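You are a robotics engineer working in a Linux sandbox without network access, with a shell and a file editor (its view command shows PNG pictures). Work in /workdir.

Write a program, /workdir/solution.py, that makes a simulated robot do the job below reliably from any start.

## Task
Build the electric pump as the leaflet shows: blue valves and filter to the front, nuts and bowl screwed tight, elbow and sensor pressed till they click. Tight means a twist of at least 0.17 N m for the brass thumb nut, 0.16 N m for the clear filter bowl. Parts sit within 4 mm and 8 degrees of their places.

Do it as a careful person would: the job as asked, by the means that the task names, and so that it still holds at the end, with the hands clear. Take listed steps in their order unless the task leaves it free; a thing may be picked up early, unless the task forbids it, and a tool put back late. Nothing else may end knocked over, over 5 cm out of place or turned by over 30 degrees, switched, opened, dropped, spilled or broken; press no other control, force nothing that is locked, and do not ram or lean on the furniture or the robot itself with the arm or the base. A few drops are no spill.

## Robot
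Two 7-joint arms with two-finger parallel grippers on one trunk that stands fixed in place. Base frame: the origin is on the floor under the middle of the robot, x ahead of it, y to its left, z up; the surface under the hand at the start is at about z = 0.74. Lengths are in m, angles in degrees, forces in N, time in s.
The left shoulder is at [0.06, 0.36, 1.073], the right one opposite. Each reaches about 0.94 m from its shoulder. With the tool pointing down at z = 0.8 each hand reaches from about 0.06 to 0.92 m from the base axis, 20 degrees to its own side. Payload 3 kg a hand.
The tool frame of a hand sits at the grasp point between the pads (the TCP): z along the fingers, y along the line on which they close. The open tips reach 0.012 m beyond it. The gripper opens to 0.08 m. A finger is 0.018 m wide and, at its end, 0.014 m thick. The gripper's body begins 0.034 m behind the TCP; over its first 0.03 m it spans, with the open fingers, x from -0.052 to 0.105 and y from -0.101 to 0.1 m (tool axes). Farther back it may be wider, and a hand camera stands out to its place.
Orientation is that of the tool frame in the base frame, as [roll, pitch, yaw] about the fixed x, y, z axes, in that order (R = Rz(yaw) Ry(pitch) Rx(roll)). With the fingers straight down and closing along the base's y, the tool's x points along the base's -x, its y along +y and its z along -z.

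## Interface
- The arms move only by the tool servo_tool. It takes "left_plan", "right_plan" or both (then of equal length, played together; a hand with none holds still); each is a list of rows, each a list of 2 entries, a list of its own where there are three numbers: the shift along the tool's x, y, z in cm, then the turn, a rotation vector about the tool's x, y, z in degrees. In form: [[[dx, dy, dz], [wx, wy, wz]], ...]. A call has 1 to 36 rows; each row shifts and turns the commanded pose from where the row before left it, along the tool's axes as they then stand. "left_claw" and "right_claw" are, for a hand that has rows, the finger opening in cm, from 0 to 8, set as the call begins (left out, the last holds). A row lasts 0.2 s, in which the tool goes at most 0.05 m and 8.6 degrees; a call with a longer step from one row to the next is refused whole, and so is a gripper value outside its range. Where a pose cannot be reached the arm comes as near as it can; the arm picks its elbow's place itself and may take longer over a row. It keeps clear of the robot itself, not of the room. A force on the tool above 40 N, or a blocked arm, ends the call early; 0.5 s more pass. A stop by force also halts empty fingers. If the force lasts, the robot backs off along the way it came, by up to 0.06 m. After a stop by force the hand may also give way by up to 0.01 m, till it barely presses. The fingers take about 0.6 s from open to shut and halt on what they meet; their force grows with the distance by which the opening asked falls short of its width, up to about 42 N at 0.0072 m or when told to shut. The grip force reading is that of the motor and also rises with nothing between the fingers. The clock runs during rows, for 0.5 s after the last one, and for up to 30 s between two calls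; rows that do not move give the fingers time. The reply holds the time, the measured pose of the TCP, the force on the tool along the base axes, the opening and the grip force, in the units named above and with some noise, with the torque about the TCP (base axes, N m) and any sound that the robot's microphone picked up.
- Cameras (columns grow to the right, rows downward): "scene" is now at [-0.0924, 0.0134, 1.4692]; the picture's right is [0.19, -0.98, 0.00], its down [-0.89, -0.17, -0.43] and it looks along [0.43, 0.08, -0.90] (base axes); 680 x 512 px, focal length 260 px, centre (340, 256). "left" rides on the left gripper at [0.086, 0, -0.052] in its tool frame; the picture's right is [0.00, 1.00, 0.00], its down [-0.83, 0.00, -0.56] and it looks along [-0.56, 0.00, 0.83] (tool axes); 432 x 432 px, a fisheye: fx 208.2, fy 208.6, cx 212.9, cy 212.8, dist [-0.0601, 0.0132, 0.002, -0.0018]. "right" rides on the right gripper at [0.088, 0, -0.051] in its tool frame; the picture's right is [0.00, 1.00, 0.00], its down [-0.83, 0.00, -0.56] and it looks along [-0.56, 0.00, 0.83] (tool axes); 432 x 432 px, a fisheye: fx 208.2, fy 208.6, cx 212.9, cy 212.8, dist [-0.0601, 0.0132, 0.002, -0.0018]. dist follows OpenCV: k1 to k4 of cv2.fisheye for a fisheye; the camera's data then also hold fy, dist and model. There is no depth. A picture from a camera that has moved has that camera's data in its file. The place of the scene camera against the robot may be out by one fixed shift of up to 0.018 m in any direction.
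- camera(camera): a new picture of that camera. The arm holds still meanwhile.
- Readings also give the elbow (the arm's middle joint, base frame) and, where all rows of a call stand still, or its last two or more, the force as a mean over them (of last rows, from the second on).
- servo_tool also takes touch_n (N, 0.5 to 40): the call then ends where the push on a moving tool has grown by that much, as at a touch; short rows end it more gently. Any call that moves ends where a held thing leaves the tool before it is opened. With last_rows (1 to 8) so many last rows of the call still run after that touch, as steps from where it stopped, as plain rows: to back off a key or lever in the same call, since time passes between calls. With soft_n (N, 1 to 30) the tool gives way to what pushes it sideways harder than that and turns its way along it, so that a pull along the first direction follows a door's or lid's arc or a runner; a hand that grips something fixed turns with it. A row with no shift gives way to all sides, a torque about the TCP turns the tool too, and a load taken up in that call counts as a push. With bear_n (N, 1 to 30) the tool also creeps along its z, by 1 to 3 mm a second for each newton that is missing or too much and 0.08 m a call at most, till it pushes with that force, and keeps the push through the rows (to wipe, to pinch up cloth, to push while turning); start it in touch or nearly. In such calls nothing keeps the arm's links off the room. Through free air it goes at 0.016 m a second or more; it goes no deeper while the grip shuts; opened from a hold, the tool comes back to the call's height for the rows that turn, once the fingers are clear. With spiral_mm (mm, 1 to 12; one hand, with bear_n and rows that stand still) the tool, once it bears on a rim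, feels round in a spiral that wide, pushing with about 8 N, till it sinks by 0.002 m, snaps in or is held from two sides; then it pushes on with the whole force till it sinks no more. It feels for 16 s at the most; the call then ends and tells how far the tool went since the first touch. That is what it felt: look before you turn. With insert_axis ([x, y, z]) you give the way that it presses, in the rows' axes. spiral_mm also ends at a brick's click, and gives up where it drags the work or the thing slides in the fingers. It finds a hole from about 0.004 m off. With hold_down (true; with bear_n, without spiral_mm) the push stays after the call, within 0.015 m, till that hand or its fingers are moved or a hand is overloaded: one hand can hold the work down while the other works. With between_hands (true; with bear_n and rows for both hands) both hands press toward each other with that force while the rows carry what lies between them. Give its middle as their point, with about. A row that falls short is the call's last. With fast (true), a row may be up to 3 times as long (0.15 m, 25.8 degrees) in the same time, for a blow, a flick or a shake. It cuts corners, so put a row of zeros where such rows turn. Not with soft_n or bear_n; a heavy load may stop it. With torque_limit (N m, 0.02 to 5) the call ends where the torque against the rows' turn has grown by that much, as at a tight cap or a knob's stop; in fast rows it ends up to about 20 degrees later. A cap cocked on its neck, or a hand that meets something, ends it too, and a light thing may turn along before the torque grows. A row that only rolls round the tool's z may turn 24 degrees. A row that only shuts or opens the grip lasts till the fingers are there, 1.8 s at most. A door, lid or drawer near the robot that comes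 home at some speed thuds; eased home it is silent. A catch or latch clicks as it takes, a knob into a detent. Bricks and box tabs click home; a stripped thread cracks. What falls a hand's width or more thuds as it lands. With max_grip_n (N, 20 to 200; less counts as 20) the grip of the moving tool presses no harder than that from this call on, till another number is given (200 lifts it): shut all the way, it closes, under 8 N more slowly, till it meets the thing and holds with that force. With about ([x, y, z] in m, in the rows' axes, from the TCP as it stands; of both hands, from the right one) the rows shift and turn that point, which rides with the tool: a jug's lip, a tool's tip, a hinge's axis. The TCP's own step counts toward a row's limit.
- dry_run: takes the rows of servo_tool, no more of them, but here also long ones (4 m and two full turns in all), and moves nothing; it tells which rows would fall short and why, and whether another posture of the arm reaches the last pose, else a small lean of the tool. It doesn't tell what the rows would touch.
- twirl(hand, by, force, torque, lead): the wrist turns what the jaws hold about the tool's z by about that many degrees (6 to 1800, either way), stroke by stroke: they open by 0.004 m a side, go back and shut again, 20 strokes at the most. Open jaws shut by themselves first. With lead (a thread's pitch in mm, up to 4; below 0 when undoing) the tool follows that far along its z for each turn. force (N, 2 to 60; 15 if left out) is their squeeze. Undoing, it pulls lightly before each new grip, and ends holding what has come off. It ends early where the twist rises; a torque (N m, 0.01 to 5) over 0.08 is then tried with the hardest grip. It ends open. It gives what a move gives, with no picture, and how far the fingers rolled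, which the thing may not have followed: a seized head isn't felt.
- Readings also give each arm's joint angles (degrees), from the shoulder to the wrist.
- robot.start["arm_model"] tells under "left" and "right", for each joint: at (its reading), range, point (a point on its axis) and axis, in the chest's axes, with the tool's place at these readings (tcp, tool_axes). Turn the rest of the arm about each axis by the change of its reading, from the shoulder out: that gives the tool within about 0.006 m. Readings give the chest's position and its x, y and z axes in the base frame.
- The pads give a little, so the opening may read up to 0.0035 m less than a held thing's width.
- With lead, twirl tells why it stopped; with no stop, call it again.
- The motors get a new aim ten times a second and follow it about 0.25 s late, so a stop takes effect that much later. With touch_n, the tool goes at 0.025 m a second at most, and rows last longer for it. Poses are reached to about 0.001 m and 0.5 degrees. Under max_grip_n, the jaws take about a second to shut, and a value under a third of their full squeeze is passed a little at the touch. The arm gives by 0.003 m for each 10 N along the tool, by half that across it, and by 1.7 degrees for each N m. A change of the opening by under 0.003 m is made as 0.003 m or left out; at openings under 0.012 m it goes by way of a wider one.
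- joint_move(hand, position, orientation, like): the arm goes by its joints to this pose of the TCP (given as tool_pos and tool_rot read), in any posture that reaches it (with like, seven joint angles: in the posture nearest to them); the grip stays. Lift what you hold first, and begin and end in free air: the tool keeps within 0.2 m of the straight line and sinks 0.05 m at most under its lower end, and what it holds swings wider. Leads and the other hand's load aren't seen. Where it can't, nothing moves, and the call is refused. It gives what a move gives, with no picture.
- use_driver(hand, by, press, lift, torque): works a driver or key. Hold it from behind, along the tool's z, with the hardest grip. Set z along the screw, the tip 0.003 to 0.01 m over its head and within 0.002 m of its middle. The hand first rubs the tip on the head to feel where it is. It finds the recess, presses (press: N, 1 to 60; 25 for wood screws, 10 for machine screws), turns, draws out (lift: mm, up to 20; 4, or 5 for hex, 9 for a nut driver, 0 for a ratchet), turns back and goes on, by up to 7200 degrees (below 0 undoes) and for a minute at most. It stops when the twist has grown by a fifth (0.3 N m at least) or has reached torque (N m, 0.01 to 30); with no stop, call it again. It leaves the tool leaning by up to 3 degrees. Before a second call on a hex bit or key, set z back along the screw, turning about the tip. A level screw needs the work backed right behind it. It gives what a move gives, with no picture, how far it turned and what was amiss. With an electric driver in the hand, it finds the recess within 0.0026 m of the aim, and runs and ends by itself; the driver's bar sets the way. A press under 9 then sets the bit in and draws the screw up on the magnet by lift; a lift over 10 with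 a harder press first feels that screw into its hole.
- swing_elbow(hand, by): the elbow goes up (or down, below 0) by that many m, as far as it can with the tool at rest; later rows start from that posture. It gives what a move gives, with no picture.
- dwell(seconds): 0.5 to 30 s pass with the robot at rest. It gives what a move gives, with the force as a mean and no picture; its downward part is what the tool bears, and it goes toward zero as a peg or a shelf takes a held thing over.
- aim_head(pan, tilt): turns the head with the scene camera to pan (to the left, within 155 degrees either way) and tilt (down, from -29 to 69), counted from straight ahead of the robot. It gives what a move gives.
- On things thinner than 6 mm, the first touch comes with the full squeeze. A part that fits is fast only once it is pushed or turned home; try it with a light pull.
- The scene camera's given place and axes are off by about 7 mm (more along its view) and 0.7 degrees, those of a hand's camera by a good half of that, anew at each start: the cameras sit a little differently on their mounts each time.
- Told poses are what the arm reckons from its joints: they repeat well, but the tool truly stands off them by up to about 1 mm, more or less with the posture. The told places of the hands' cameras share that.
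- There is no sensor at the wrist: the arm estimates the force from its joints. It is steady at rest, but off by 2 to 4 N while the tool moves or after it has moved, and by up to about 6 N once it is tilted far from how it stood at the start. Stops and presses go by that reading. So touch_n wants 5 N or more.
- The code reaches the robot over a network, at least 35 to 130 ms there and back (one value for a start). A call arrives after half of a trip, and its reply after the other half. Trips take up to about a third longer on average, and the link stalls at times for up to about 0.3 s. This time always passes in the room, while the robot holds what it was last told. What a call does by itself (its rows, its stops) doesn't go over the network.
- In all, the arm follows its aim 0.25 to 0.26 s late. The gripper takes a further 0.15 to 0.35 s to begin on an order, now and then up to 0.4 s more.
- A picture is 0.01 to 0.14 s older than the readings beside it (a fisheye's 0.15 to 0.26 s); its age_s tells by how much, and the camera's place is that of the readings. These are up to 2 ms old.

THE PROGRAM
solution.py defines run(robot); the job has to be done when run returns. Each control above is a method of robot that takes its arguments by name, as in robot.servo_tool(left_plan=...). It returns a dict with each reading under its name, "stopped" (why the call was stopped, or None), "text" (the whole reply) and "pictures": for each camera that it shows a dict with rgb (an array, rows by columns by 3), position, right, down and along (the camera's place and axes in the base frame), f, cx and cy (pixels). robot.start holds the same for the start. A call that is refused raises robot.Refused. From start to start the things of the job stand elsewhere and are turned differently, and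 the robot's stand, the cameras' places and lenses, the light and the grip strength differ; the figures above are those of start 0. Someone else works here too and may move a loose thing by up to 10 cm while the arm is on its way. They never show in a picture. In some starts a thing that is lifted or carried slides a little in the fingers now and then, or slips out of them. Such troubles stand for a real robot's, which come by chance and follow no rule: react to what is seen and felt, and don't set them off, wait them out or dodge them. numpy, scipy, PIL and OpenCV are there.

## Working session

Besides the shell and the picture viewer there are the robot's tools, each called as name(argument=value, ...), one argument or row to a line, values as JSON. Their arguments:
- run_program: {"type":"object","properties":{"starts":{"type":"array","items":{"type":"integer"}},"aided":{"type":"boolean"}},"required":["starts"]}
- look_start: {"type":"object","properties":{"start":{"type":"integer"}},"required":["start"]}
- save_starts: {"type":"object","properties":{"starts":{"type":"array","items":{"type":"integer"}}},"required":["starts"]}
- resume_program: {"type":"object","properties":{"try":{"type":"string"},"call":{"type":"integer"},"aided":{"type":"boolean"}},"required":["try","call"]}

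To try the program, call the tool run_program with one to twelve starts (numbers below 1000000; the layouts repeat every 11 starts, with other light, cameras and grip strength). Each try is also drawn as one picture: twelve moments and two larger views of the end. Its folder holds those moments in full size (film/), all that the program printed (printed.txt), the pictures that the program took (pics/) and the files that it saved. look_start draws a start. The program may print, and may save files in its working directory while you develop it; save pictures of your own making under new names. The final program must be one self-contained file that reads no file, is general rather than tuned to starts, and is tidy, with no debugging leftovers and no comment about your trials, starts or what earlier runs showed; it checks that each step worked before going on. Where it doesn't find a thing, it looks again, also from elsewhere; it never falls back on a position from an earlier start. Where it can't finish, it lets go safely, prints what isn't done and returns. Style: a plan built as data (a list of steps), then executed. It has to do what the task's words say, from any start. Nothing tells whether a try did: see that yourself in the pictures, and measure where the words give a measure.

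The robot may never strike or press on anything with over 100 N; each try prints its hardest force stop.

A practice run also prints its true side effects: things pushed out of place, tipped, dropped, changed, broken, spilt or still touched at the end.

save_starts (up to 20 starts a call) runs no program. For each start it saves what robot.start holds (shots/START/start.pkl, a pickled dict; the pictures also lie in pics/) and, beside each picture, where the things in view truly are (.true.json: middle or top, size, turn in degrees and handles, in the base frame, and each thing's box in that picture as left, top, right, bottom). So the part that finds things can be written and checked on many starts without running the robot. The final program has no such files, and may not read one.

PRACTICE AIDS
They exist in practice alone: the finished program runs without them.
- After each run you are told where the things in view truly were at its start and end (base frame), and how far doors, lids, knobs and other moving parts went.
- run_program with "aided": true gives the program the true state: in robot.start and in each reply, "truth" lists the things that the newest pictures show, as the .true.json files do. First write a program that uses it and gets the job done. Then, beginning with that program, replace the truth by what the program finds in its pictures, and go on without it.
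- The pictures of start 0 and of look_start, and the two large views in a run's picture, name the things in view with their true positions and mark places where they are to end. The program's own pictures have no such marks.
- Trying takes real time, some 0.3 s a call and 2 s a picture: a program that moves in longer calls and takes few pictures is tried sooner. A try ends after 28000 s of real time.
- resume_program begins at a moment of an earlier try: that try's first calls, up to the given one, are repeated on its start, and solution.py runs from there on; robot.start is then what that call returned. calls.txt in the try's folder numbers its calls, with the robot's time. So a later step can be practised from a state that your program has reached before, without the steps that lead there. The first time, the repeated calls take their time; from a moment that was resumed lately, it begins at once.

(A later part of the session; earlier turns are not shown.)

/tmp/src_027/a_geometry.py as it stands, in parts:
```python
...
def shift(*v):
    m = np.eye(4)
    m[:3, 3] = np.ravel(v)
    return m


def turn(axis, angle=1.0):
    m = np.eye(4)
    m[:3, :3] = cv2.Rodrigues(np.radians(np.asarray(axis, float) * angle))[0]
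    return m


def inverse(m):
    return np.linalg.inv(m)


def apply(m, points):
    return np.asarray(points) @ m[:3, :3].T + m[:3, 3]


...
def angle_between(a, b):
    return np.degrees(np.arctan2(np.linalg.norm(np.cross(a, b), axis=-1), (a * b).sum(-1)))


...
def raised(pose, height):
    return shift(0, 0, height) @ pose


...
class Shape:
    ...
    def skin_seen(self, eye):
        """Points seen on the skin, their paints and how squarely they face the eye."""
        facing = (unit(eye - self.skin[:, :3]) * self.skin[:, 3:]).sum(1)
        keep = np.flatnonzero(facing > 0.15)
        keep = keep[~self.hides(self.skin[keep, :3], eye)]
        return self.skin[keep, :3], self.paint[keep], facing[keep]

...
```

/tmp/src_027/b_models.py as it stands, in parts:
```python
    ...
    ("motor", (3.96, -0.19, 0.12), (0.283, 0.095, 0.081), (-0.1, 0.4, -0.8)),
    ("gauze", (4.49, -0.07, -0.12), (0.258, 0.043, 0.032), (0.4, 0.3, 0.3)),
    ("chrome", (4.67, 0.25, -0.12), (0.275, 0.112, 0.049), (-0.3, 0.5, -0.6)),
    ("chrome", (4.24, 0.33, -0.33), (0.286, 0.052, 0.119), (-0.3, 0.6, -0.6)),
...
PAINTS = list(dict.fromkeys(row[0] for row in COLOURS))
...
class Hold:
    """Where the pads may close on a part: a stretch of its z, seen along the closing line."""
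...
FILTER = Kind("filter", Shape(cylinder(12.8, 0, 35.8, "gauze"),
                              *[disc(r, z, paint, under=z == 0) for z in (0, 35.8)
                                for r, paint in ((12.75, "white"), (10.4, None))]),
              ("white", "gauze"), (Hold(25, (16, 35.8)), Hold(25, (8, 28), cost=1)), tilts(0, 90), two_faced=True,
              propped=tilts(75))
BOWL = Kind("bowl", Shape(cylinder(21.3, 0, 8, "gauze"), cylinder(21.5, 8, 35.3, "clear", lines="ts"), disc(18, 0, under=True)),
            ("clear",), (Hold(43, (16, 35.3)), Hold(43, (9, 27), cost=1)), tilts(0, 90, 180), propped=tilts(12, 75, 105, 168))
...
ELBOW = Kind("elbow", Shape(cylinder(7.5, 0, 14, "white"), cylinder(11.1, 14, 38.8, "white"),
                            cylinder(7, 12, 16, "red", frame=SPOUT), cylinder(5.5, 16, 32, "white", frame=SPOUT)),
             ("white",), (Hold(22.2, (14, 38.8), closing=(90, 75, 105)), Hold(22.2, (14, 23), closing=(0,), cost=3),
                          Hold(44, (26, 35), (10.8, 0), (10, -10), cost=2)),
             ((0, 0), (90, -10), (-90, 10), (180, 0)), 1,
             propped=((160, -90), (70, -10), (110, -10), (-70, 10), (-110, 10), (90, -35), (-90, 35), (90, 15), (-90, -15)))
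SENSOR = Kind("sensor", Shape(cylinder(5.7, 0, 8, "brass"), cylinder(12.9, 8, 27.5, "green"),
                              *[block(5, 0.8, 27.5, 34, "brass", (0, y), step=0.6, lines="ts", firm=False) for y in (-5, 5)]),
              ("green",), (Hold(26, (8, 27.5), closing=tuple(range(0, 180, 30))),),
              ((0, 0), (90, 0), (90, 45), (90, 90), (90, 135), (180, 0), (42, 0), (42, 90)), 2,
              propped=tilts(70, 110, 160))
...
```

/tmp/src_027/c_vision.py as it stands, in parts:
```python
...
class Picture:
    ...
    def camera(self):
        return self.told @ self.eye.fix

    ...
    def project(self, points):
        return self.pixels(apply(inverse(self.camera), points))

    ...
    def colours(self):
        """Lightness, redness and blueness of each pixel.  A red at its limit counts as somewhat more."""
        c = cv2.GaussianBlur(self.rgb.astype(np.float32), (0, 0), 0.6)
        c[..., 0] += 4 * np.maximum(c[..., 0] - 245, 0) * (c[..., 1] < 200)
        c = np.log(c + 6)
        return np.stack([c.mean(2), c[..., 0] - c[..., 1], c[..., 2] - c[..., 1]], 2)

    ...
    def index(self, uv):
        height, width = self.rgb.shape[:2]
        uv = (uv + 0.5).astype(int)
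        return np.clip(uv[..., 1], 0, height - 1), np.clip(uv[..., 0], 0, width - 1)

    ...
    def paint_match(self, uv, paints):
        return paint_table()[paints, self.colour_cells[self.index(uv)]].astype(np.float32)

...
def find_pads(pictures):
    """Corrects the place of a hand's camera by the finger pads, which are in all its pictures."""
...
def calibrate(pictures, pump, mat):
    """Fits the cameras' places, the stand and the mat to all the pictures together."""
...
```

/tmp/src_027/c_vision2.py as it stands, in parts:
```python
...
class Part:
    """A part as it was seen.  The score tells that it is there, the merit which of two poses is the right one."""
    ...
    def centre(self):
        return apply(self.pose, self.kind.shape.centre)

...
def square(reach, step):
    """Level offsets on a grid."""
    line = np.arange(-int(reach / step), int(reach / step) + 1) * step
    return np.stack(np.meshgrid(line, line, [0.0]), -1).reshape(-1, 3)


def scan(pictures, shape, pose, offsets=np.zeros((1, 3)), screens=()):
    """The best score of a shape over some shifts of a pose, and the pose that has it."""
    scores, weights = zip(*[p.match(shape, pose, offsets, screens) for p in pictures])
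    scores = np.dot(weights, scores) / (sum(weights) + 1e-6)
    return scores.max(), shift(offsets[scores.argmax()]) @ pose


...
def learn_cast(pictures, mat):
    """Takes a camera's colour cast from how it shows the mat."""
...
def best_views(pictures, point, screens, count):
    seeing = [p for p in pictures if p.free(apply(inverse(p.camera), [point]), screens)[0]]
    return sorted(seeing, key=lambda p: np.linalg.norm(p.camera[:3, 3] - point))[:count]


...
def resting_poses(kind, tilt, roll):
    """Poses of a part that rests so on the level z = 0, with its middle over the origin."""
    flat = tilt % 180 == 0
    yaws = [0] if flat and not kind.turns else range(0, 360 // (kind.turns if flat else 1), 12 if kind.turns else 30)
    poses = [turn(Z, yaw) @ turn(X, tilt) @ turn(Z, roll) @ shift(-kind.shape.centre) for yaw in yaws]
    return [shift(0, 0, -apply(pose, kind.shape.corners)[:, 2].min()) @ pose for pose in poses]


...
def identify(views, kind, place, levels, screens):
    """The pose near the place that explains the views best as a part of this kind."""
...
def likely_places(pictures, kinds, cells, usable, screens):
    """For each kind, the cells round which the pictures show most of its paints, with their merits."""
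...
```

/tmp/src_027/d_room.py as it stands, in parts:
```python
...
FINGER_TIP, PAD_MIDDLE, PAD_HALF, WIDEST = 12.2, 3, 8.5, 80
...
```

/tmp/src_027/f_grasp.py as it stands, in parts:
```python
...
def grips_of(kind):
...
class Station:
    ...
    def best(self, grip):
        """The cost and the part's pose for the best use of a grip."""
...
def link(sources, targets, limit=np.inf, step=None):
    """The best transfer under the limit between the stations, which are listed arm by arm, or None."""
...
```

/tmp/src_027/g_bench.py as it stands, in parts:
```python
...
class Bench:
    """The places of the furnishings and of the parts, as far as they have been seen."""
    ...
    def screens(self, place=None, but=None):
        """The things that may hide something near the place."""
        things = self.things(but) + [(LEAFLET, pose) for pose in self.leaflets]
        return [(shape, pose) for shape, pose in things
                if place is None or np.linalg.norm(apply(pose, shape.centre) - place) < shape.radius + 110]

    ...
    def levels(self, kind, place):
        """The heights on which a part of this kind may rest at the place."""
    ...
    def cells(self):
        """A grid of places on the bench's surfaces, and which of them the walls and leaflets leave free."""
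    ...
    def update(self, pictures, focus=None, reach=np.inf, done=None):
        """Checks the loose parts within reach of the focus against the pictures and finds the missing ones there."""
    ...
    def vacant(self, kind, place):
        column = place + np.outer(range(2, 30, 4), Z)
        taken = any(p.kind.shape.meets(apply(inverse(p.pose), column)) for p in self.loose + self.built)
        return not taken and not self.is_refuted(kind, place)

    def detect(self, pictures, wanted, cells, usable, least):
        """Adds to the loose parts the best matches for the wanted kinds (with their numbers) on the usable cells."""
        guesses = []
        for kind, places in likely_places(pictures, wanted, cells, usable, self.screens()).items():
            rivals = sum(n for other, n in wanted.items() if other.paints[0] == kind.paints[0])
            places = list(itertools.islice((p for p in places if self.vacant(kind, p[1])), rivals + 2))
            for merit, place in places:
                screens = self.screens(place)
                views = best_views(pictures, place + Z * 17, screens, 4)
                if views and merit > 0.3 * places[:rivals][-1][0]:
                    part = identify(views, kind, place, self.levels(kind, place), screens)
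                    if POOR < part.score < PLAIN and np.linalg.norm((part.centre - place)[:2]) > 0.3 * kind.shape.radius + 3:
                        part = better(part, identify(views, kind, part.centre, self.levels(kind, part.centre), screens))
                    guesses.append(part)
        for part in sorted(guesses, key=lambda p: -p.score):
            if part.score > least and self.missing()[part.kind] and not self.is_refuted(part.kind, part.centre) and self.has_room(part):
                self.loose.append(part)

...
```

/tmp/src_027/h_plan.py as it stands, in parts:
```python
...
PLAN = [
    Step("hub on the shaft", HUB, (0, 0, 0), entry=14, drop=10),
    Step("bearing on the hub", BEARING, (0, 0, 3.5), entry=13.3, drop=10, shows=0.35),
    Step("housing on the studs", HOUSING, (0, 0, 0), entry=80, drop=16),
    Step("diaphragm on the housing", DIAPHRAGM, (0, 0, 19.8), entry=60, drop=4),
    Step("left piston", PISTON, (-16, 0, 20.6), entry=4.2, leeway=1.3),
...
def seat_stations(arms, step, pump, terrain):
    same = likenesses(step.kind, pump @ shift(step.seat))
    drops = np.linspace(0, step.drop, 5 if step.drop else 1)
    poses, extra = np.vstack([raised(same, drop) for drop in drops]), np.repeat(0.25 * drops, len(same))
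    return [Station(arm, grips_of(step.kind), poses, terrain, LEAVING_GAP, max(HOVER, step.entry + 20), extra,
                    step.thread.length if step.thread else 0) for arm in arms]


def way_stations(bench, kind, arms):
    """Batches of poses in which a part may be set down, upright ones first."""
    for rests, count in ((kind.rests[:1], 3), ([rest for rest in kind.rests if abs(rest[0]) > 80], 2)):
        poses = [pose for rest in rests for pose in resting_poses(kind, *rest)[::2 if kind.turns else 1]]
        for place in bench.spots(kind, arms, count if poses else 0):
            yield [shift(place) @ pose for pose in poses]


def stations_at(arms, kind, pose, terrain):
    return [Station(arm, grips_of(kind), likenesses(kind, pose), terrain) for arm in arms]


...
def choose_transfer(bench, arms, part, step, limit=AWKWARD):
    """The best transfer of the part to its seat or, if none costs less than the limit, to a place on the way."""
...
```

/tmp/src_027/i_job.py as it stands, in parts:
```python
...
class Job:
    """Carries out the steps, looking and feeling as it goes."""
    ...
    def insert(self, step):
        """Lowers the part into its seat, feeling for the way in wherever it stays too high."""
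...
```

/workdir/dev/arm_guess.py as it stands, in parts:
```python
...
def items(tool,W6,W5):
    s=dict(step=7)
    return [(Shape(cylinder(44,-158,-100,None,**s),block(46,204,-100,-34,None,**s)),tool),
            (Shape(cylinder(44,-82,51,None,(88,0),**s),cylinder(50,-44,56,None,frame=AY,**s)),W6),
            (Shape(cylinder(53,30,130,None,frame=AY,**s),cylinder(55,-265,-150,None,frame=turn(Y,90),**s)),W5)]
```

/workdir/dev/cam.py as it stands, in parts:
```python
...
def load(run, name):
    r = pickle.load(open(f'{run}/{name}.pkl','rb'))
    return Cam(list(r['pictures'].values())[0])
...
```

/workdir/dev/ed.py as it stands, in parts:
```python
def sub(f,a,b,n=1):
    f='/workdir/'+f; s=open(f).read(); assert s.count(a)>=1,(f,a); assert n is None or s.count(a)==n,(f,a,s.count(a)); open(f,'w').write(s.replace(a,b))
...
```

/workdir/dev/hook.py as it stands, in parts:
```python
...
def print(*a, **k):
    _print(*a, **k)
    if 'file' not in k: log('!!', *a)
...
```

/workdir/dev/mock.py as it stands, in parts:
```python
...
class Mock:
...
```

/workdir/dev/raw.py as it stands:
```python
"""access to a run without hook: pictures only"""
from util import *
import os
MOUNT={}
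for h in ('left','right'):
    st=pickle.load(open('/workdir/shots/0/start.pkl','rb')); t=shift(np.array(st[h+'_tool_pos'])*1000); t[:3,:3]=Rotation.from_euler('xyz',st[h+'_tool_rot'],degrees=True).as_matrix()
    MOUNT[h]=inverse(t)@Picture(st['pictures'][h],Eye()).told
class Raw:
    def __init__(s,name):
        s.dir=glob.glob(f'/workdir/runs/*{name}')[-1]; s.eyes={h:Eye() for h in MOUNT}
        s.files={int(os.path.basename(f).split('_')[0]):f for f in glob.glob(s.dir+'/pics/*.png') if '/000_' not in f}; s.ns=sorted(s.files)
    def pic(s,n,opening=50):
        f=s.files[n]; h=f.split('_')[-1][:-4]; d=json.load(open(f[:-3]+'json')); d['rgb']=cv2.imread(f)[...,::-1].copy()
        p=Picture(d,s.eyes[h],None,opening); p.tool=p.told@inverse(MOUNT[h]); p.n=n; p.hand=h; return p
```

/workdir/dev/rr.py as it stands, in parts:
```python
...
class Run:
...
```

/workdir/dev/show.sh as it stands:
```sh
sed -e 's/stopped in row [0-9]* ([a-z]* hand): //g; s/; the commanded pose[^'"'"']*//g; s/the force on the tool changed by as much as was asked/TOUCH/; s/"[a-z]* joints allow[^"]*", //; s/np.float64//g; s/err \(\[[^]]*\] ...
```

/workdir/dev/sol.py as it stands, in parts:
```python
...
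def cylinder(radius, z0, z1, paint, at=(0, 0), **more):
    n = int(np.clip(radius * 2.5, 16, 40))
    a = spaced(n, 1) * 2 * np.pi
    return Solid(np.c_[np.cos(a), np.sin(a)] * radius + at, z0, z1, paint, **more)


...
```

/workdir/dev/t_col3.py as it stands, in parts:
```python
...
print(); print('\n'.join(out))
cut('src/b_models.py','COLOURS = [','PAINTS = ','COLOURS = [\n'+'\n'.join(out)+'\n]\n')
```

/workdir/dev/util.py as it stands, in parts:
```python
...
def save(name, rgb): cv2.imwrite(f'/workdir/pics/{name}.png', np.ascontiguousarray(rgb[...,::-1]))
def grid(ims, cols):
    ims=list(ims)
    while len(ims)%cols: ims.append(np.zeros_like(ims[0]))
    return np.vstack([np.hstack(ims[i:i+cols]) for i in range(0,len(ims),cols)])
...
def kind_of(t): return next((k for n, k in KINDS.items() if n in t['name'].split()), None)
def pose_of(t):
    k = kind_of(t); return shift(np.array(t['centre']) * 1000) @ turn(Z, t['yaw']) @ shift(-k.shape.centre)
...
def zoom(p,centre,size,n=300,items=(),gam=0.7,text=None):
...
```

```bash
cd /workdir/dev; export OMP_NUM_THREADS=1 OPENBLAS_NUM_THREADS=1; cat > t_a1.py <<'E'
from util import *
import mock,time,sys
def built_bench(s,upto):
    cal=pickle.load(open(f'cal/{s}.pk','rb')); b=Bench(cal['pump'],cal['mat'],PLAN); b.leaflets=cal['leaf']
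    b.built=[Part(st.kind,raised(b.pump@shift(st.seat),-st.thread.length if st.thread else 0)) for st in PLAN[:upto]]
    return b
if __name__=='__main__':
    job=Job(mock.Mock(0)); b=built_bench(309,16)
    el=Part(ELBOW,shift(701,-69,b.mat[2,3]+8)@resting_poses(ELBOW,180,0)[6]); print(el.pose.round(2))
    b.loose=[el,Part(SENSOR,shift(744,-145,749))]
    terrain=b.terrain(el); src=stations_at(job.arms,ELBOW,el.pose,terrain)
    seats=seat_stations(job.arms,PLAN[16],b.pump,terrain)
    for poses in way_stations(b,ELBOW,job.arms):
        t=time.time(); out=[]
        for pose in poses:
            st=stations_at(job.arms,ELBOW,pose,terrain); f=link(src,st)
            if f:
                s2=link(st,seats); out.append('%.0f:%.0f/%s'%(angle_between(pose[:3,2],Z),f.cost,s2 and round(s2.cost)))
        print(len(poses),poses[0][:3,3].round(),out,'%.0fs'%(time.time()-t),flush=True)
E
timeout 200 python3 t_a1.py
```

```text
[[  0.31   0.95   0.   697.77]
 [  0.95  -0.31  -0.   -78.94]
 [  0.     0.    -1.   786.57]
 [  0.     0.     0.     1.  ]]
15 [556. 145. 740.] [] 3s
15 [676.  13. 748.] [] 4s
15 [532.  73. 740.] [] 4s
45 [556. 165. 751.] ['180:1/None', '180:1/None', '180:1/None', '180:1/None', '180:2/None', '180:4/None', '180:4/None', '180:2/None', '180:2/None', '180:2/None', '180:2/None', '180:2/None', '180:4/None', '180:4/None', '180:2/None'] 5s
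45 [676.  33. 759.] ['180:1/None', '180:1/None', '180:1/None', '180:1/None', '180:1/None', '180:1/None', '180:1/None', '180:1/None', '180:1/None', '180:1/None', '180:1/None', '180:2/None', '180:2/None', '180:1/None', '180:1/None'] 4s
```

```bash
cd /workdir/dev; export OMP_NUM_THREADS=1 OPENBLAS_NUM_THREADS=1; cat > t_a2.py <<'E'
from t_a1 import *
job=Job(mock.Mock(0)); b=built_bench(309,16)
g=grips_of(ELBOW); print(len(g.costs), PAD_HALF, PAD_MIDDLE)
for w in np.unique(g.widths):
    for cl in (0,1):
        m=(g.widths==w)&((np.abs(g.poses[:,0,1])>0.7)==cl)
        print(w,'closing along x' if cl else 'along y',collections.Counter(np.round(angle_between(g.poses[m][:,:3,2],-Z)).astype(int).tolist()).most_common(30))
el=Part(ELBOW,shift(676,13,748)@resting_poses(ELBOW,180,0)[6]); b.loose=[el]; terrain=b.terrain(el)
src=stations_at(job.arms,ELBOW,el.pose,terrain)
m=np.abs(g.poses[:,0,1])>0.7
def summ(st):
    out=collections.Counter()
    for s in st:
        for i in np.flatnonzero(m&np.isfinite(s.costs.min(1))):
            out[(round(float(angle_between(g.poses[i][:3,2],-Z))),g.widths[i],bool(np.isfinite(s.best(i)[0])))]+=1
    return sorted(out.items())
print('src',summ(src))
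for k in (0,4,8):
    print('lying',summ(stations_at(job.arms,ELBOW,shift(676,13,748)@resting_poses(ELBOW,90,-10)[k],terrain)))
print(resting_poses(ELBOW,180,0)[0],ELBOW.shape.centre)
E
timeout 200 python3 t_a2.py | sed 's/np.float64//g'; sed -n 1,122p ../src/d_room.py
```

```text
27614 8.5 3
22.2 along y [(10, 972), (30, 948), (20, 936), (120, 934), (90, 928), (140, 924), (130, 924), (100, 922), (40, 916), (110, 912), (60, 902), (80, 896), (50, 886), (150, 876), (70, 876), (170, 864), (160, 840), (0, 504), (180, 432)]
22.2 closing along x [(90, 84), (100, 80), (80, 80), (170, 76), (110, 60), (160, 56), (70, 56), (180, 44), (140, 40), (120, 40), (150, 36), (130, 36), (60, 36), (50, 24), (40, 8)]
44.0 along y []
44.0 closing along x [(100, 648), (80, 648), (10, 648), (90, 616), (110, 584), (70, 584), (20, 584), (170, 574), (140, 568), (130, 568), (50, 568), (40, 568), (160, 548), (120, 544), (60, 544), (30, 544), (150, 538), (0, 308), (180, 282)]
src [((120, (22.2), False), 2), ((120, (22.2), True), 8), ((130, (22.2), True), 9), ((130, (44.0), False), 11), ((130, (44.0), True), 11), ((140, (22.2), True), 22), ((140, (44.0), False), 1), ((140, (44.0), True), 32), ((150, (22.2), False), 9), ((150, (22.2), True), 36), ((150, (44.0), True), 82), ((160, (22.2), True), 112), ((160, (44.0), True), 282), ((170, (22.2), True), 152), ((170, (44.0), True), 368), ((180, (22.2), True), 88), ((180, (44.0), True), 224)]
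lying [((40, (22.2), True), 1), ((40, (44.0), True), 16), ((50, (22.2), True), 2), ((50, (44.0), True), 15), ((60, (22.2), True), 6), ((60, (44.0), True), 45), ((70, (22.2), True), 9), ((70, (44.0), True), 51), ((80, (22.2), True), 21), ((80, (44.0), True), 102), ((90, (22.2), True), 12), ((90, (44.0), True), 66), ((100, (22.2), True), 12), ((100, (44.0), True), 102), ((110, (44.0), True), 54), ((120, (44.0), False), 4), ((120, (44.0), True), 41), ((130, (22.2), False), 1), ((130, (44.0), False), 16), ((140, (22.2), False), 2), ((140, (44.0), False), 15)]
lying [((50, (22.2), True), 2), ((50, (44.0), True), 15), ((60, (22.2), True), 4), ((60, (44.0), True), 30), ((70, (22.2), True), 12), ((70, (44.0), True), 64), ((80, (22.2), True), 28), ((80, (44.0), True), 136), ((90, (22.2), True), 18), ((90, (44.0), True), 132), ((100, (22.2), True), 12), ((100, (44.0), True), 136), ((110, (44.0), True), 54), ((120, (44.0), True), 60), ((130, (22.2), True), 2), ((130, (44.0), True), 32), ((140, (22.2), False), 2), ((140, (44.0), False), 10), ((140, (44.0), True), 2)]
lying [((60, (22.2), True), 4), ((70, (22.2), True), 12), ((70, (44.0), True), 46), ((80, (22.2), True), 28), ((80, (44.0), True), 136), ((90, (22.2), True), 24), ((90, (44.0), True), 132), ((100, (22.2), True), 16), ((100, (44.0), True), 136), ((110, (44.0), True), 72), ((120, (44.0), True), 60), ((130, (22.2), True), 2), ((130, (44.0), True), 32), ((140, (22.2), True), 4)]
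[[  1.     0.     0.   -10.45]
 [  0.    -1.    -0.     0.  ]
 [  0.     0.    -1.    38.8 ]
 [  0.     0.     0.     1.  ]] [10.45  0.   19.4 ]


# ---------------------------------------------------------------- room for the hands

def loft(step, *sections):
    """Points on the skin of a body that runs through rectangles (z, x0, x1, y0, y1)."""
    def through(a, b):
        return np.linspace(a, b, int(np.ceil((b - a) / step)) + 1)

    sections, points = np.array(sections, float), []
    levels = through(sections[0, 0], sections[-1, 0])
    for z in levels:
        x0, x1, y0, y1 = (np.interp(z, sections[:, 0], column) for column in sections.T[1:])
        points += [(x, y, z) for x in through(x0, x1) for y in through(y0, y1)
                   if z in levels[[0, -1]] or x in (x0, x1) or y in (y0, y1)]
    return np.array(points)


def tube(radius, a, b):
    """Points on the skin of a cylinder between two points."""
    way = np.subtract(b, a)
    skin = cylinder(radius, 0, np.linalg.norm(way), None, step=10, lines="bt")
    return apply(shift(a) @ swing(Z, way), np.vstack([skin.skin[:, :3], skin.edges[:, :3]]))


FINGER_TIP, PAD_MIDDLE, PAD_HALF, WIDEST = 12.2, 3, 8.5, 80
FINGER = loft(3, (-34, -10.5, 10.5, 6, 25), (-21, -10, 10, 4, 24.5), (-5, -9, 9, 0, 14.3), (FINGER_TIP, -9, 9, 0, 14))
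PALM = np.vstack([loft(5, (-105, -23, 23, -104, 104), (-72, -21, 21, -104, 104), (-61, -19, 19, -102, 102),
                       (-38, -18, 18, -101, 101), (-34, -16, 16, -100, 100)),
                  loft(5, (-105, -32, 32, -65, 65), (-80, -30, 30, -45, 45), (-72, -25, 25, -45, 45)),
                  loft(8, (-142, -24, 24, 40, 95), (-105, -24, 24, 40, 95)),
                  loft(5, (-88, -53, -22, -17.5, 17.5), (-44.5, -53, -22, -17.5, 17.5)),
                  loft(5, (-105, 32, 109, -15, 15), (-80, 32, 109, -15, 15), (-73, 58, 108, -15, 15),
                       (-59, 76, 107, -15, 15), (-50, 88, 104, -15, 15))])
WRIST = np.vstack([tube(46, (88, 0, -82), (88, 0, 106)), tube(50, (0, -48, 0), (0, 124, 0)), tube(58, (0, 50, 0), (0, 110, 0)),
                   loft(7, (50, 0, 60, -40, 40), (62, 14, 60, -34, 34))])
SLEEVE = np.vstack([tube(40, (0, 84, 0), (-220, 50, 0)), tube(56, (-150, 0, 0), (-400, 0, 0))])


def fingers(opening):
    return np.vstack([(FINGER + (0, opening / 2, 0)) * (1, side, 1) for side in (1, -1)])


def hand(*openings):
    return np.vstack([PALM] + [fingers(min(opening, WIDEST)) for opening in openings])


def outposts(opening):
    """A few outer points of the hand, for a quick first test."""
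    tips = [(x, side * (opening / 2 + y), z) for x in (-9, 9) for y in (0, 14) for z in (-6, FINGER_TIP) for side in (1, -1)]
    palm = [(x, y, z) for x, z in ((-16, -34), (16, -34), (-19, -61), (19, -61)) for y in range(-100, 101, 40)]
    return np.array(tips + palm + [(x, y, z) for x, z in ((-53, -44.5), (-42, -44.5), (106, -50)) for y in (-17, 17)], float)


# The table's front edge, the walls and the place of the other kit, in the pump's frame.
TABLE_FRONT, BACK_WALL, SIDE_WALL = -195, 252, -595
FURNITURE = Shape(block(1400, 40, -STAND_HEIGHT, 900, None, (0, BACK_WALL + 20), step=500),
                  block(40, 600, -STAND_HEIGHT, 900, None, (SIDE_WALL - 20, 0), step=500),
                  block(200, 600, -STAND_HEIGHT, 30, None, (660, 100), step=500))


class Terrain:
    """A height map of the bench.  What is clear of it stays clear on the way straight up."""

    CORNER, SIZE = np.array([-620, -260]), np.array([1320, 540])
    MARGINS = (1, 2, 3, 5, 8, 14)

    def __init__(self, pump, things):
        self.frame = shift(*-self.CORNER, pump[2, 3]) @ inverse(pump)
        self.table = pump[2, 3] - STAND_HEIGHT
        tops = []
        for shape, pose in [(FURNITURE, pump)] + things:
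            for solid in shape.solids:
                corners = apply(self.frame @ pose, solid.corners)
                tops.append((corners[:, 2].max(), corners[:, :2]))
        heights = np.full(self.SIZE[::-1], self.table, np.float32)
        heights[:TABLE_FRONT - self.CORNER[1]] -= 30
        for top, outline in sorted(tops, key=lambda t: t[0]):
            cv2.fillConvexPoly(heights, cv2.convexHull(np.rint(outline * 16).astype(np.int32)), float(top), shift=4)
        self.maps = {0: heights}
        for margin in range(1, self.MARGINS[-1] + 1):
            heights = cv2.dilate(heights, cv2.getStructuringElement(cv2.MORPH_CROSS if margin % 2 else cv2.MORPH_RECT, (3, 3)))
            if margin in self.MARGINS:
                self.maps[margin] = heights

    def cell(self, points):
        cell = np.clip(points[..., :2] + 0.5, 0, self.SIZE - 1).astype(int)
        return cell[..., 1], cell[..., 0]

    def over(self, points, margin):
        """How high points in the map's frame are above all that lies within the margin of them."""
        return points[..., 2] - self.maps[margin][self.cell(points)]

    def height(self, points, margin=0):
        """The height of the map at the points."""
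        return self.maps[margin][self.cell(apply(self.frame, points))]

    def level_radius(self, points):
        """How far round the points the map stays at one height."""
        level = cv2.morphologyEx(self.maps[0], cv2.MORPH_GRADIENT, np.ones((3, 3))) < 1
        return cv2.distanceTransform(np.uint8(level), cv2.DIST_L2, 3)[self.cell(apply(self.frame, points))]

    def room(self, points, pose=np.eye(4)):
        """The widest margin that all the points keep."""
        points = apply(self.frame @ pose, points)
        for margin in self.MARGINS[::-1]:
            points = points[self.over(points, margin) < margin]
            if not len(points):
                return margin
        return 0

    def keeps(self, margin, points, pose=np.eye(4)):
        """Which of the points keep the margin."""
        return self.over(apply(self.frame @ pose, points), margin) >= margin

    def hits(self, points, pose):
        return self.over(apply(self.frame @ pose, points), 0).min() < -1

    def may_fit(self, points, poses):
        poses = (self.frame @ poses).astype(np.float32)
        points = points.astype(np.float32) @ poses[:, :3, :3].transpose(0, 2, 1) + poses[:, None, :3, 3]
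        return self.over(points, 1).min(1) >= 1
```

```bash
cd /workdir/dev; export OMP_NUM_THREADS=1 OPENBLAS_NUM_THREADS=1; cat > t_a3.py <<'E'
from raw import *
from t_a1 import built_bench
import time
r=Raw('027_start505')
try: pump,mat,leaf,eyes=pickle.load(open('/tmp/c505.pk','rb'))
except OSError:
    ns=r.ns[:17]; ops=[80,40,25,80,50,25,80,80,80,40,50,25,80,50,25]
    P=[r.pic(n,o) for n,o in zip(ns,ops)]; print([(p.n,p.hand) for p in P])
    cal=pickle.load(open('cal/318.pk','rb')); L=[p for p in P if p.hand=='left']; R=[p for p in P if p.hand=='right']
    for V in (L,R): find_pads(V[:2]); learn_cast(V,cal['mat'])
    pump,mat=calibrate(P,cal['pump'],cal['mat']); leaf=cal['leaf']
    for V in (L,R): learn_cast(V,mat)
    eyes=r.eyes; pickle.dump((pump,mat,leaf,eyes),open('/tmp/c505.pk','wb'))
r.eyes=eyes
def bench():
    b=built_bench(318,14); b.pump,b.mat,b.leaflets=pump,mat,leaf
    b.built=[Part(st.kind,raised(b.pump@shift(st.seat),-st.thread.length if st.thread else 0)) for st in PLAN[:14]]
    b.loose=[Part(BOWL,shift(623,-195,748)),Part(ELBOW,shift(453,-194,749)@turn(Z,-90)),Part(SENSOR,shift(518,-194,749))]
    return b
if __name__=='__main__':
  print(pump[:3,3],{h:e.cast for h,e in eyes.items()})
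  for ns in ((389,391,393,395),(398,400,402,404,406),(428,430,432,434),(437,439,441,443,446)):
    b=bench(); P=[r.pic(n) for n in ns]; cells,usable=b.cells(); c=np.array([587,142,753.])
    pl=likely_places(P,[FILTER],cells,usable,b.screens())[FILTER]
    pl=[p for p in pl if b.vacant(FILTER,p[1])]
    print(ns,[(round(float(m),2),p[:2].round().tolist()) for m,p in pl[:6]],[(i,round(float(m),2)) for i,(m,p) in enumerate(pl) if np.linalg.norm((p-c)[:2])<25])
    scr=b.screens(c); V=best_views(P,c+Z*4,scr,4); q=identify(V,FILTER,c,b.levels(FILTER,c),scr); print('  ',len(V),round(q.score,2),q.centre.round(),round(angle_between(q.pose[:3,2],Z)))
    for p in V[:2]:
        pts=c+square(8,2)+Z*8; col=p.colours()[p.index(p.project(pts))]-p.eye.cast; print('   col',col.mean(0),col.std(0),[round(float(p.paint_match(p.project(pts),PAINTS.index(n)).mean()),2) for n in ('white','gauze','grey','steel','paper','chrome')])
E
timeout 300 python3 t_a3.py; sed -n 75,200p ../src/c_vision.py
```

```text
[(3, 'left'), (6, 'left'), (9, 'left'), (11, 'left'), (14, 'left'), (16, 'left'), (19, 'left'), (22, 'left'), (26, 'right'), (28, 'right'), (31, 'right'), (33, 'right'), (36, 'right'), (38, 'right'), (41, 'right')]
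[493.8  159.57 841.61] {'left': array([0.29, 0.  , 0.03]), 'right': array([ 0.21,  0.12, -0.05])}
(389, 391, 393, 395) [(0.56, [609.0, -165.0]), (0.38, [453.0, -174.0]), (0.18, [585.0, 138.0]), (0.18, [516.0, 204.0]), (0.16, [618.0, -48.0]), (0.14, [729.0, -45.0])] [(2, 0.18)]
   2 -0.16 [590. 130. 759.] 0
   col [ 4.63  0.1  -0.16] [0.21 0.02 0.03] [0.1, -0.87, -0.15, 0.51, 0.86, -0.48]
   col [ 4.63  0.1  -0.16] [0.17 0.02 0.02] [-0.04, -0.99, -0.1, 0.58, 0.87, -0.44]
(398, 400, 402, 404, 406) [(0.39, [600.0, -183.0]), (0.32, [585.0, 141.0]), (0.23, [615.0, 258.0]), (0.2, [516.0, 204.0]), (0.2, [636.0, -216.0]), (0.19, [537.0, -324.0])] [(1, 0.32)]
   4 -0.12 [581. 139. 759.] 0
   col [ 4.82  0.09 -0.13] [0.18 0.02 0.02] [0.41, -0.74, -0.19, 0.5, 0.85, -0.47]
   col [ 4.48  0.08 -0.13] [0.26 0.02 0.03] [0.22, -0.54, 0.31, 0.77, 0.68, -0.28]
(428, 430, 432, 434) [(0.54, [609.0, -165.0]), (0.42, [456.0, -174.0]), (0.25, [582.0, 138.0]), (0.17, [402.0, -199.0]), (0.16, [630.0, 6.0]), (0.15, [606.0, 6.0])] [(2, 0.25)]
   3 -0.03 [577. 148. 759.] 0
   col [ 4.44  0.09 -0.15] [0.21 0.02 0.03] [0.26, -0.55, 0.23, 0.84, 0.77, -0.23]
   col [ 4.55  0.11 -0.17] [0.24 0.03 0.03] [-0.06, -0.95, 0.08, 0.58, 0.83, -0.36]
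(437, 439, 441, 443, 446) [(0.34, [603.0, -183.0]), (0.33, [585.0, 141.0]), (0.27, [642.0, -180.0]), (0.21, [636.0, 255.0]), (0.2, [606.0, 261.0]), (0.2, [639.0, -216.0])] [(1, 0.33)]
   3 -0.09 [580. 141. 759.] 0
   col [ 4.78  0.08 -0.13] [0.18 0.02 0.02] [0.39, -0.69, -0.15, 0.53, 0.84, -0.45]
   col [ 4.65  0.1  -0.14] [0.2  0.03 0.03] [0.22, -0.77, 0.15, 0.72, 0.8, -0.26]

    def free(self, q, screens=()):
        """Which points, given in the camera's frame, lie in the picture and are not hidden."""
        clear = self.inside(self.pixels(q))
        if screens is not None:
            own = [] if self.tool is None else [(hand_screen(round(self.opening)), self.tool)]
            for shape, pose in own + list(screens):
                back = inverse(pose) @ self.camera
                clear &= ~shape.hides(apply(back, q), back[:3, 3])
        return clear

    def outline(self, shape, pose, screens=(), few=False):
        """The edges seen of a shape that has this pose in the camera's frame: points, pixels, normals."""
        edges = shape.edges_seen(inverse(pose)[:3, 3], few)
        edges = edges[self.free(apply(pose, edges[:, :3]), screens)]
        uv = self.pixels(apply(pose, edges[:, :3]))
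        along = unit(self.pixels(apply(pose, edges[:, :3] + 0.1 * edges[:, 3:6])) - uv)
        return edges[:, :3], uv, along[:, ::-1] * (-1, 1)

    def nearest_edges(self, uv, normals, reach):
        """For each pixel the offset to the best edge along its normal, and how clear that edge is."""
        steps = np.arange(-reach - 1, reach + 1.01, 0.5)
        profile = 0
        for side in (-1, 0, 1):
            at = (uv + side * normals[:, ::-1] * (-1, 1))[:, None] + steps[:, None] * normals[:, None]
            profile = profile + cv2.remap(self.tones, at.astype(np.float32), None, cv2.INTER_CUBIC) / (3 * TONE_STEPS)
        slope = np.linalg.norm(profile[:, 2:] - profile[:, :-2], axis=2)
        before, here, after = slope[:, :-2], slope[:, 1:-1], slope[:, 2:]
        peak = (here >= before) & (here >= after)
        merit = peak * np.minimum(here, 0.08) * np.exp(-0.5 * (steps[2:-2] / (0.8 * reach)) ** 2)
        best = np.arange(len(uv)), merit.argmax(1)
        a, b, c = before[best], here[best], after[best]
        weight = peak[best] * np.clip((b - 0.008) / 0.03, 0, 1)
        offset = steps[2:-2][best[1]] + 0.25 * (a - c) / np.minimum(a - 2 * b + c, -1e-6)
        return np.where(weight > 0, offset, 0), weight

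    def sharpness(self, shape, pose, screens):
        """The share of the shape's edges that lie right on edges of the picture."""
        _, uv, normals = self.outline(shape, inverse(self.camera) @ pose, screens)
        if len(uv) < 8:
            return 0
        offset, weight = self.nearest_edges(uv, normals, 2)
        return np.mean(weight * np.exp(-offset ** 2))

    def lines(self):
        """For eight directions, how clearly an edge faces that way at each pixel, from 0 to 255."""
        tones = cv2.GaussianBlur(self.tones.astype(np.float32) / TONE_STEPS, (0, 0), 0.6)
        gx, gy = (cv2.Sobel(tones, cv2.CV_32F, *d, scale=0.125) for d in ((1, 0), (0, 1)))
        xx, xy, yy = (gx * gx).sum(2), (gx * gy).sum(2), (gy * gy).sum(2)
        total = xx + yy + 1e-9
        strength = 255 * total / (total + 0.012 ** 2)
        shares = ((xx * np.cos(a) ** 2 + xy * np.sin(2 * a) + yy * np.sin(a) ** 2) / total
                  for a in np.arange(8, dtype=np.float32) * np.pi / 8)
        return np.array([(strength * np.square(share * share)).astype(np.uint8) for share in shares])

    def colours(self):
        """Lightness, redness and blueness of each pixel.  A red at its limit counts as somewhat more."""
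        c = cv2.GaussianBlur(self.rgb.astype(np.float32), (0, 0), 0.6)
        c[..., 0] += 4 * np.maximum(c[..., 0] - 245, 0) * (c[..., 1] < 200)
        c = np.log(c + 6)
        return np.stack([c.mean(2), c[..., 0] - c[..., 1], c[..., 2] - c[..., 1]], 2)

    def colour_cells(self):
        cells = np.rint((self.colours() - self.eye.cast - COLOUR_LOW) / COLOUR_STEP).astype(int)
        return np.ravel_multi_index(np.moveaxis(cells, 2, 0), COLOUR_CELLS, mode="clip").astype(np.int32)

    def index(self, uv):
        height, width = self.rgb.shape[:2]
        uv = (uv + 0.5).astype(int)
        return np.clip(uv[..., 1], 0, height - 1), np.clip(uv[..., 0], 0, width - 1)

    def line_match(self, uv, normals):
        layers = np.rint(np.arctan2(normals[:, 1], normals[:, 0]) / (np.pi / 8)).astype(int) % 8
        return self.lines[(layers, *self.index(uv))] / 255

    def paint_match(self, uv, paints):
        return paint_table()[paints, self.colour_cells[self.index(uv)]].astype(np.float32)

    def match(self, shape, pose, offsets, screens):
        """How well the picture shows the shape at the pose moved by each offset, and how much that counts."""
        local = inverse(self.camera) @ pose
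        eye = inverse(local)[:3, 3]
        pixel = np.linalg.norm(eye - shape.centre) / self.focal[0]
        moves = (offsets @ self.camera[:3, :3])[:, None].astype(np.float32)

        def shown(points):
            return self.pixels(apply(local, points).astype(np.float32) + moves)

        skin, paints, facing = shape.skin_seen(eye)
        halo = shape.halo(eye, 1.5 + 1.5 * pixel)
        free = self.free(apply(local, np.vstack([skin, halo])), screens)
        halo, weights = halo[free[len(skin):]][:50], facing * free[:len(skin)]
        edges, _, normals = self.outline(shape, local, screens, few=True)
        if min(len(edges), len(halo)) < 4 or weights.sum() < 0.25 * facing.sum():
            return np.zeros(len(offsets)), 0
        use = np.flatnonzero(weights)[:90]
        inside = self.paint_match(shown(skin[use]), paints[use]) @ weights[use] / weights[use].sum()
        outside = np.maximum(self.paint_match(shown(halo), np.bincount(paints).argmax()), 0).mean(1)
        lines = self.line_match(shown(edges[:110]), normals[:110]).mean(1)
        return 0.7 * lines + 0.4 * inside - 0.3 * outside, weights.sum() / facing.sum() / pixel


def fit_edges(sightings, spread, reaches):
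    """Finds the parameters that lay model edges on picture edges.

    sightings(x) lists (picture, shape, pose in the camera's frame, screens); spread holds
    how far each parameter is expected to go from zero.
    """
    spread = np.maximum(np.asarray(spread, float), 1e-4)
    x, free = np.zeros(len(spread)), np.flatnonzero(spread > 1e-3)
    for reach in reaches:
        now = sightings(x)
        moved = [sightings(x + 0.02 * np.eye(len(x))[i]) for i in free]
        errors, weights, slopes = [], [], []
        for k, (picture, shape, pose, screens) in enumerate(now):
            points, uv, normals = picture.outline(shape, pose, screens)
            if len(points) < 5:
                continue
            offset, weight = picture.nearest_edges(uv, normals, reach)
            errors.append(offset)
            weights.append(weight)
            slopes.append(np.array([((picture.pixels(apply(m[k][2], points)) - uv) * normals).sum(1) / 0.02
                                    for m in moved]).T)
        if not errors:
```

```bash
cd /workdir; export OMP_NUM_THREADS=1 OPENBLAS_NUM_THREADS=1; python3 - <<'E'
import sys; sys.path.insert(0,'dev')
from ed import sub
sub('src/h_plan.py','''    """Batches of poses in which a part may be set down, upright ones first."""
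    for rests, count in ((kind.rests[:1], 3), ([rest for rest in kind.rests if abs(rest[0]) > 80], 2)):
''','''    """Batches of poses in which a part may be set down: upright, lying, or so steep that it has yet to tip over onto its side."""
    lying = [(tilt, roll) for tilt, roll in kind.rests if 80 < abs(tilt) < 150]
    tipping = [(tilt + 15 * np.sign(tilt), roll) for tilt, roll in lying]
    for rests, count in ((kind.rests[:1], 3), (lying, 2), (tipping, 2), ([rest for rest in kind.rests if rest[0] > 150], 2)):
''')
E
python3 build.py --lib; cd dev; cat > t_a4.py <<'E'
from t_a1 import *
def go(a):
    s,i,rest,k=a; job=Job(mock.Mock(0)); st=PLAN[i]; b=built_bench(s,i); kind=st.kind
    rp=resting_poses(kind,*rest); part=Part(kind,shift(apply(b.mat,(-40,-30,8)))@rp[k%len(rp)]); b.loose=[part]; out=[]; t=time.process_time()
    for _ in range(5):
        tr=choose_transfer(b,job.arms,part,st)
        if tr is None: out.append('NONE'); break
        tilt=angle_between(tr.end[:3,2],Z); out.append('%s%.0f>%s'%(tr.arm.name[0],tr.cost,'seat' if tr.step else '%.0f'%tilt))
        if tr.step: break
        part.pose=tr.end
        if min(abs(tilt-abs(r[0])) for r in kind.rests)>5:
            z=apply(tr.end,kind.shape.corners)[:,2].min(); c=[shift(*part.centre[:2],z)@p for r in kind.rests if 80<abs(r[0])<150 for p in resting_poses(kind,*r)]
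            part.pose=max(c,key=lambda p:(p[:3,2]@tr.end[:3,2])+(p[:3,0]@tr.end[:3,0])*bool(kind.turns))
        if time.process_time()-t>70: break
    print(s%11,kind.name,rest,out,'%.0fs'%(time.process_time()-t),flush=True)
if __name__=='__main__':
    import multiprocessing as mp
    jobs=eval(sys.argv[1])
    with mp.Pool(int(sys.argv[2]),maxtasksperchild=1) as P: P.map(go,jobs,1)
E
(timeout 400 python3 t_a4.py "[(309,16,(180,0),6),(309,17,(180,0),0),(309,4,(180,0),0),(309,7,(180,0),0),(309,12,(180,0),0),(309,0,(180,0),0),(309,15,(180,0),0),(309,14,(90,0),2),(309,6,(180,0),3),(309,11,(177,0),3)]" 2 > /tmp/a4.txt 2>&1 &)
python3 - <<'E'
from util import *
import os
for d in sorted(glob.glob('/workdir/runs/*/meta.pk')):
    m=pickle.load(open(d,'rb')); seen=collections.defaultdict(list)
    for n,v in m.items():
        for t in v.get('truth') or []:
            k=kind_of(t)
            if k in (BOWL,FILTER) and t['foot_top_z'][0]<0.745 and v['tool'] is not None and np.linalg.norm(v['tool'][:3,3]-np.array(t['centre'])*1000)<300: seen[k.name,t['tilt'],tuple(np.round(t['centre'],2).tolist())].append(n)
    for k,v in seen.items(): print(d.split('/')[3],k,v[:8])
E
```

```text
019_start423 ('bowl', 0, (0.58, 0.05, 0.76)) [461, 463]
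026_start475 ('filter', 0, (0.63, 0.02, 0.76)) [153, 155, 162, 169, 171, 178, 195, 202]
```

```bash
cd /workdir/dev; export OMP_NUM_THREADS=1 OPENBLAS_NUM_THREADS=1; cat > t_a5.py <<'E'
from rr import *
ims=[]
for name,kind,ns in (('019_start423',BOWL,(459,461,463)),('026_start475',FILTER,(153,155,162,169,171))):
    r=Run(name)
    for n in ns:
        if n not in r.meta: continue
        p=r.pic(n); t=[t for t in p.truth if kind_of(t) is kind]
        if not t: continue
        t=t[0]; c=np.array(t['centre'])*1000; pose=pose_of(t)
        sc,pose=scan([p],kind.shape,pose,square(3,1)); skin,paints,facing=kind.shape.skin_seen((inverse(pose)@p.camera)[:3,3])
        out=[]
        for q in np.unique(paints):
            col=p.colours()[p.index(p.project(apply(pose,skin[paints==q])))]-p.eye.cast; out.append((PAINTS[q],col.mean(0),col.std(0)))
        print(name,n,c,round(sc,2),out)
        ims.append(zoom(p,c,100,200,text=f'{n}'))
save('a',grid(ims,7))
E
python3 t_a5.py; cat /tmp/a4.txt
```

```text
019_start423 461 [579.  47. 758.] 0.84 [('clear', array([ 4.75,  0.04, -0.08]), array([0.18, 0.05, 0.06])), ('gauze', array([ 4.35,  0.09, -0.1 ]), array([0.16, 0.06, 0.06]))]
019_start423 463 [579.  47. 758.] 0.85 [('clear', array([ 4.67,  0.03, -0.07]), array([0.15, 0.06, 0.04])), ('gauze', array([ 4.37,  0.06, -0.08]), array([0.1 , 0.04, 0.04]))]
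026_start475 153 [629.  21. 758.] 0.22 [('white', array([ 4.47,  0.07, -0.1 ]), array([1.  , 0.03, 0.03])), ('gauze', array([ 4.15,  0.24, -0.29]), array([0.29, 0.07, 0.11]))]
026_start475 155 [629.  21. 758.] 0.21 [('white', array([ 5.01,  0.09, -0.12]), array([0.22, 0.04, 0.04])), ('gauze', array([ 4.24,  0.24, -0.29]), array([0.25, 0.07, 0.11]))]
026_start475 162 [629.  21. 758.] 0.19 [('white', array([ 4.51,  0.13, -0.16]), array([0.24, 0.05, 0.06])), ('gauze', array([ 3.89,  0.24, -0.3 ]), array([0.34, 0.07, 0.1 ]))]
026_start475 169 [629.  21. 758.] 0.0 [('white', array([ 1.82, -0.01, -0.02]), array([0.07, 0.07, 0.05])), ('gauze', array([ 1.82, -0.03, -0.02]), array([0.07, 0.05, 0.06]))]
026_start475 171 [629.  21. 758.] 0.0 [('white', array([ 1.85, -0.04,  0.01]), array([0.07, 0.1 , 0.08])), ('gauze', array([ 1.84, -0.03, -0.02]), array([0.07, 0.09, 0.09]))]
```

View /workdir/pics/a.png

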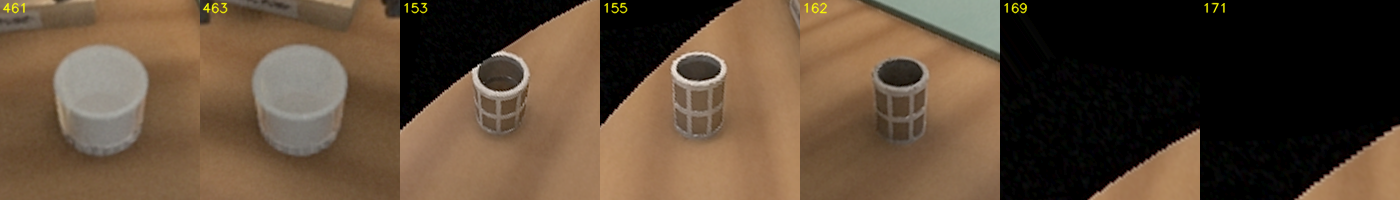

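```bash
cd /workdir; export OMP_NUM_THREADS=1 OPENBLAS_NUM_THREADS=1; python3 - <<'E'
import sys; sys.path.insert(0,'dev')
from ed import sub
sub('src/b_models.py','''    ("gauze", (4.49, -0.07, -0.12), (0.258, 0.043, 0.032), (0.4, 0.3, 0.3)),
''','''    ("ribs", (4.49, -0.07, -0.12), (0.258, 0.043, 0.032), (0.4, 0.3, 0.3)),
    ("gauze", (4.49, -0.07, -0.12), (0.258, 0.043, 0.032), (0.4, 0.3, 0.3)),
    ("gauze", (4.50, 0.13, -0.18), (0.280, 0.060, 0.065), (-0.5, 0.5, -0.9)),
''')
sub('src/b_models.py','cylinder(21.3, 0, 8, "gauze")','cylinder(21.3, 0, 8, "ribs")')
E
cp dev/sol.py /tmp/sol_tmp.py; python3 build.py --lib; cd dev; python3 t_a5.py | cut -c1-50; python3 t_a3.py | grep -v col; cat /tmp/a4.txt
```

```text
019_start423 461 [579.  47. 758.] 0.83 [('clear', 
019_start423 463 [579.  47. 758.] 0.84 [('clear', 
026_start475 153 [629.  21. 758.] 0.73 [('white', 
026_start475 155 [629.  21. 758.] 0.75 [('white', 
026_start475 162 [629.  21. 758.] 0.66 [('white', 
026_start475 169 [629.  21. 758.] 0.0 [('white', a
026_start475 171 [629.  21. 758.] 0.0 [('white', a
[493.8  159.57 841.61] {'left': array([0.29, 0.  , 0.03]), 'right': array([ 0.21,  0.12, -0.05])}
(389, 391, 393, 395) [(0.53, [612.0, -162.0]), (0.45, [582.0, 150.0]), (0.45, [735.0, 252.0]), (0.45, [732.0, 213.0]), (0.45, [735.0, 165.0]), (0.44, [732.0, 21.0])] [(1, 0.45)]
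   2 0.48 [589. 139. 753.] 90
(398, 400, 402, 404, 406) [(0.49, [582.0, 138.0]), (0.46, [738.0, -243.0]), (0.46, [738.0, -33.0]), (0.46, [738.0, -108.0]), (0.45, [735.0, 84.0]), (0.45, [735.0, 144.0])] [(0, 0.49)]
   4 0.49 [587. 142. 753.] 90
(428, 430, 432, 434) [(0.55, [585.0, 144.0]), (0.5, [293.0, 596.0]), (0.48, [609.0, -165.0]), (0.46, [738.0, 165.0]), (0.45, [741.0, 222.0]), (0.45, [741.0, 261.0])] [(0, 0.55)]
   3 0.55 [586. 142. 753.] 90
(437, 439, 441, 443, 446) [(0.62, [510.0, 174.0]), (0.53, [582.0, 138.0]), (0.46, [738.0, 66.0]), (0.46, [741.0, -246.0]), (0.46, [738.0, -9.0]), (0.46, [738.0, 12.0])] [(1, 0.53)]
   3 0.52 [587. 143. 753.] 90
1 sensor (180, 0) ['r34>90', 'r19>seat'] 30s
1 elbow (180, 0) ['r91>90', 'r22>0', 'l1>seat'] 34s
1 piston (180, 0) ['l36>105', 'l14>seat'] 9s
```

```bash
cd /workdir; export OMP_NUM_THREADS=1 OPENBLAS_NUM_THREADS=1; python3 - <<'E'
import sys; sys.path.insert(0,'dev')
from ed import sub
sub('src/b_models.py','("white", "gauze"), (Hold(25','("white", "ribs"), (Hold(25')
sub('src/g_bench.py','''            places = list(itertools.islice((p for p in places if self.vacant(kind, p[1])), rivals + 2))
''','''            places = list(itertools.islice((p for p in places if self.vacant(kind, p[1])), rivals + (2 if len(wanted) > 1 else 5)))
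''')
sub('src/g_bench.py','''merit > 0.3 * places[:rivals][-1][0]:''','''merit > (0.3 if len(wanted) > 1 else 0.2) * places[:rivals][-1][0]:''')
E
python3 build.py --lib; cd dev; cat > t_a6.py <<'E'
from t_a3 import *
for ns,c,reach in (((383,385,387),(450,100,900),260),((389,391,393,395),None,450),((398,400,402,404,406),None,450),((409,411,413,415,417),None,450),((420,422,424,426),None,450),((428,430,432,434),None,450),((437,439,441,443,446),None,450)):
    b=bench(); P=[r.pic(n) for n in ns]; before=list(b.loose); t=time.process_time()
    b.update(P,np.array(c,float) if c else np.mean([p.camera[:3,3] for p in P],axis=0),reach)
    print(ns,[(p.kind.name,round(float(p.score),2),p.centre.round(),round(angle_between(p.pose[:3,2],Z))) for p in b.loose if p not in before],'%.0fs'%(time.process_time()-t),flush=True)
E
python3 t_a6.py;  cat /tmp/a4.txt
```

```text
(383, 385, 387) [] 3s
(389, 391, 393, 395) [('filter', 0.47, array([589., 139., 753.]), 90)] 4s
(398, 400, 402, 404, 406) [('filter', 0.49, array([587., 142., 753.]), 90)] 8s
(409, 411, 413, 415, 417) [('filter', 0.49, array([587., 141., 753.]), 90)] 7s
(420, 422, 424, 426) [('filter', 0.55, array([588., 141., 753.]), 90)] 2s
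(428, 430, 432, 434) [('filter', 0.54, array([586., 142., 753.]), 90)] 3s
(437, 439, 441, 443, 446) [('filter', 0.52, array([587., 143., 753.]), 90)] 5s
1 sensor (180, 0) ['r34>90', 'r19>seat'] 30s
1 elbow (180, 0) ['r91>90', 'r22>0', 'l1>seat'] 34s
1 piston (180, 0) ['l36>105', 'l14>seat'] 9s
1 red valve (180, 0) ['l41>101', 'r19>seat'] 16s
1 hub (180, 0) ['NONE'] 2s
1 thumb nut (180, 0) ['l90>105', 'r76>90', 'r23>0', 'l6>seat'] 20s
1 filter (90, 0) ['r10>seat'] 4s
1 valve plate (180, 0) ['r106>180', 'r106>180', 'r106>180', 'r106>180', 'r106>180'] 17s
1 bowl (180, 0) ['l84>90', 'l27>0', 'l1>seat'] 40s
```

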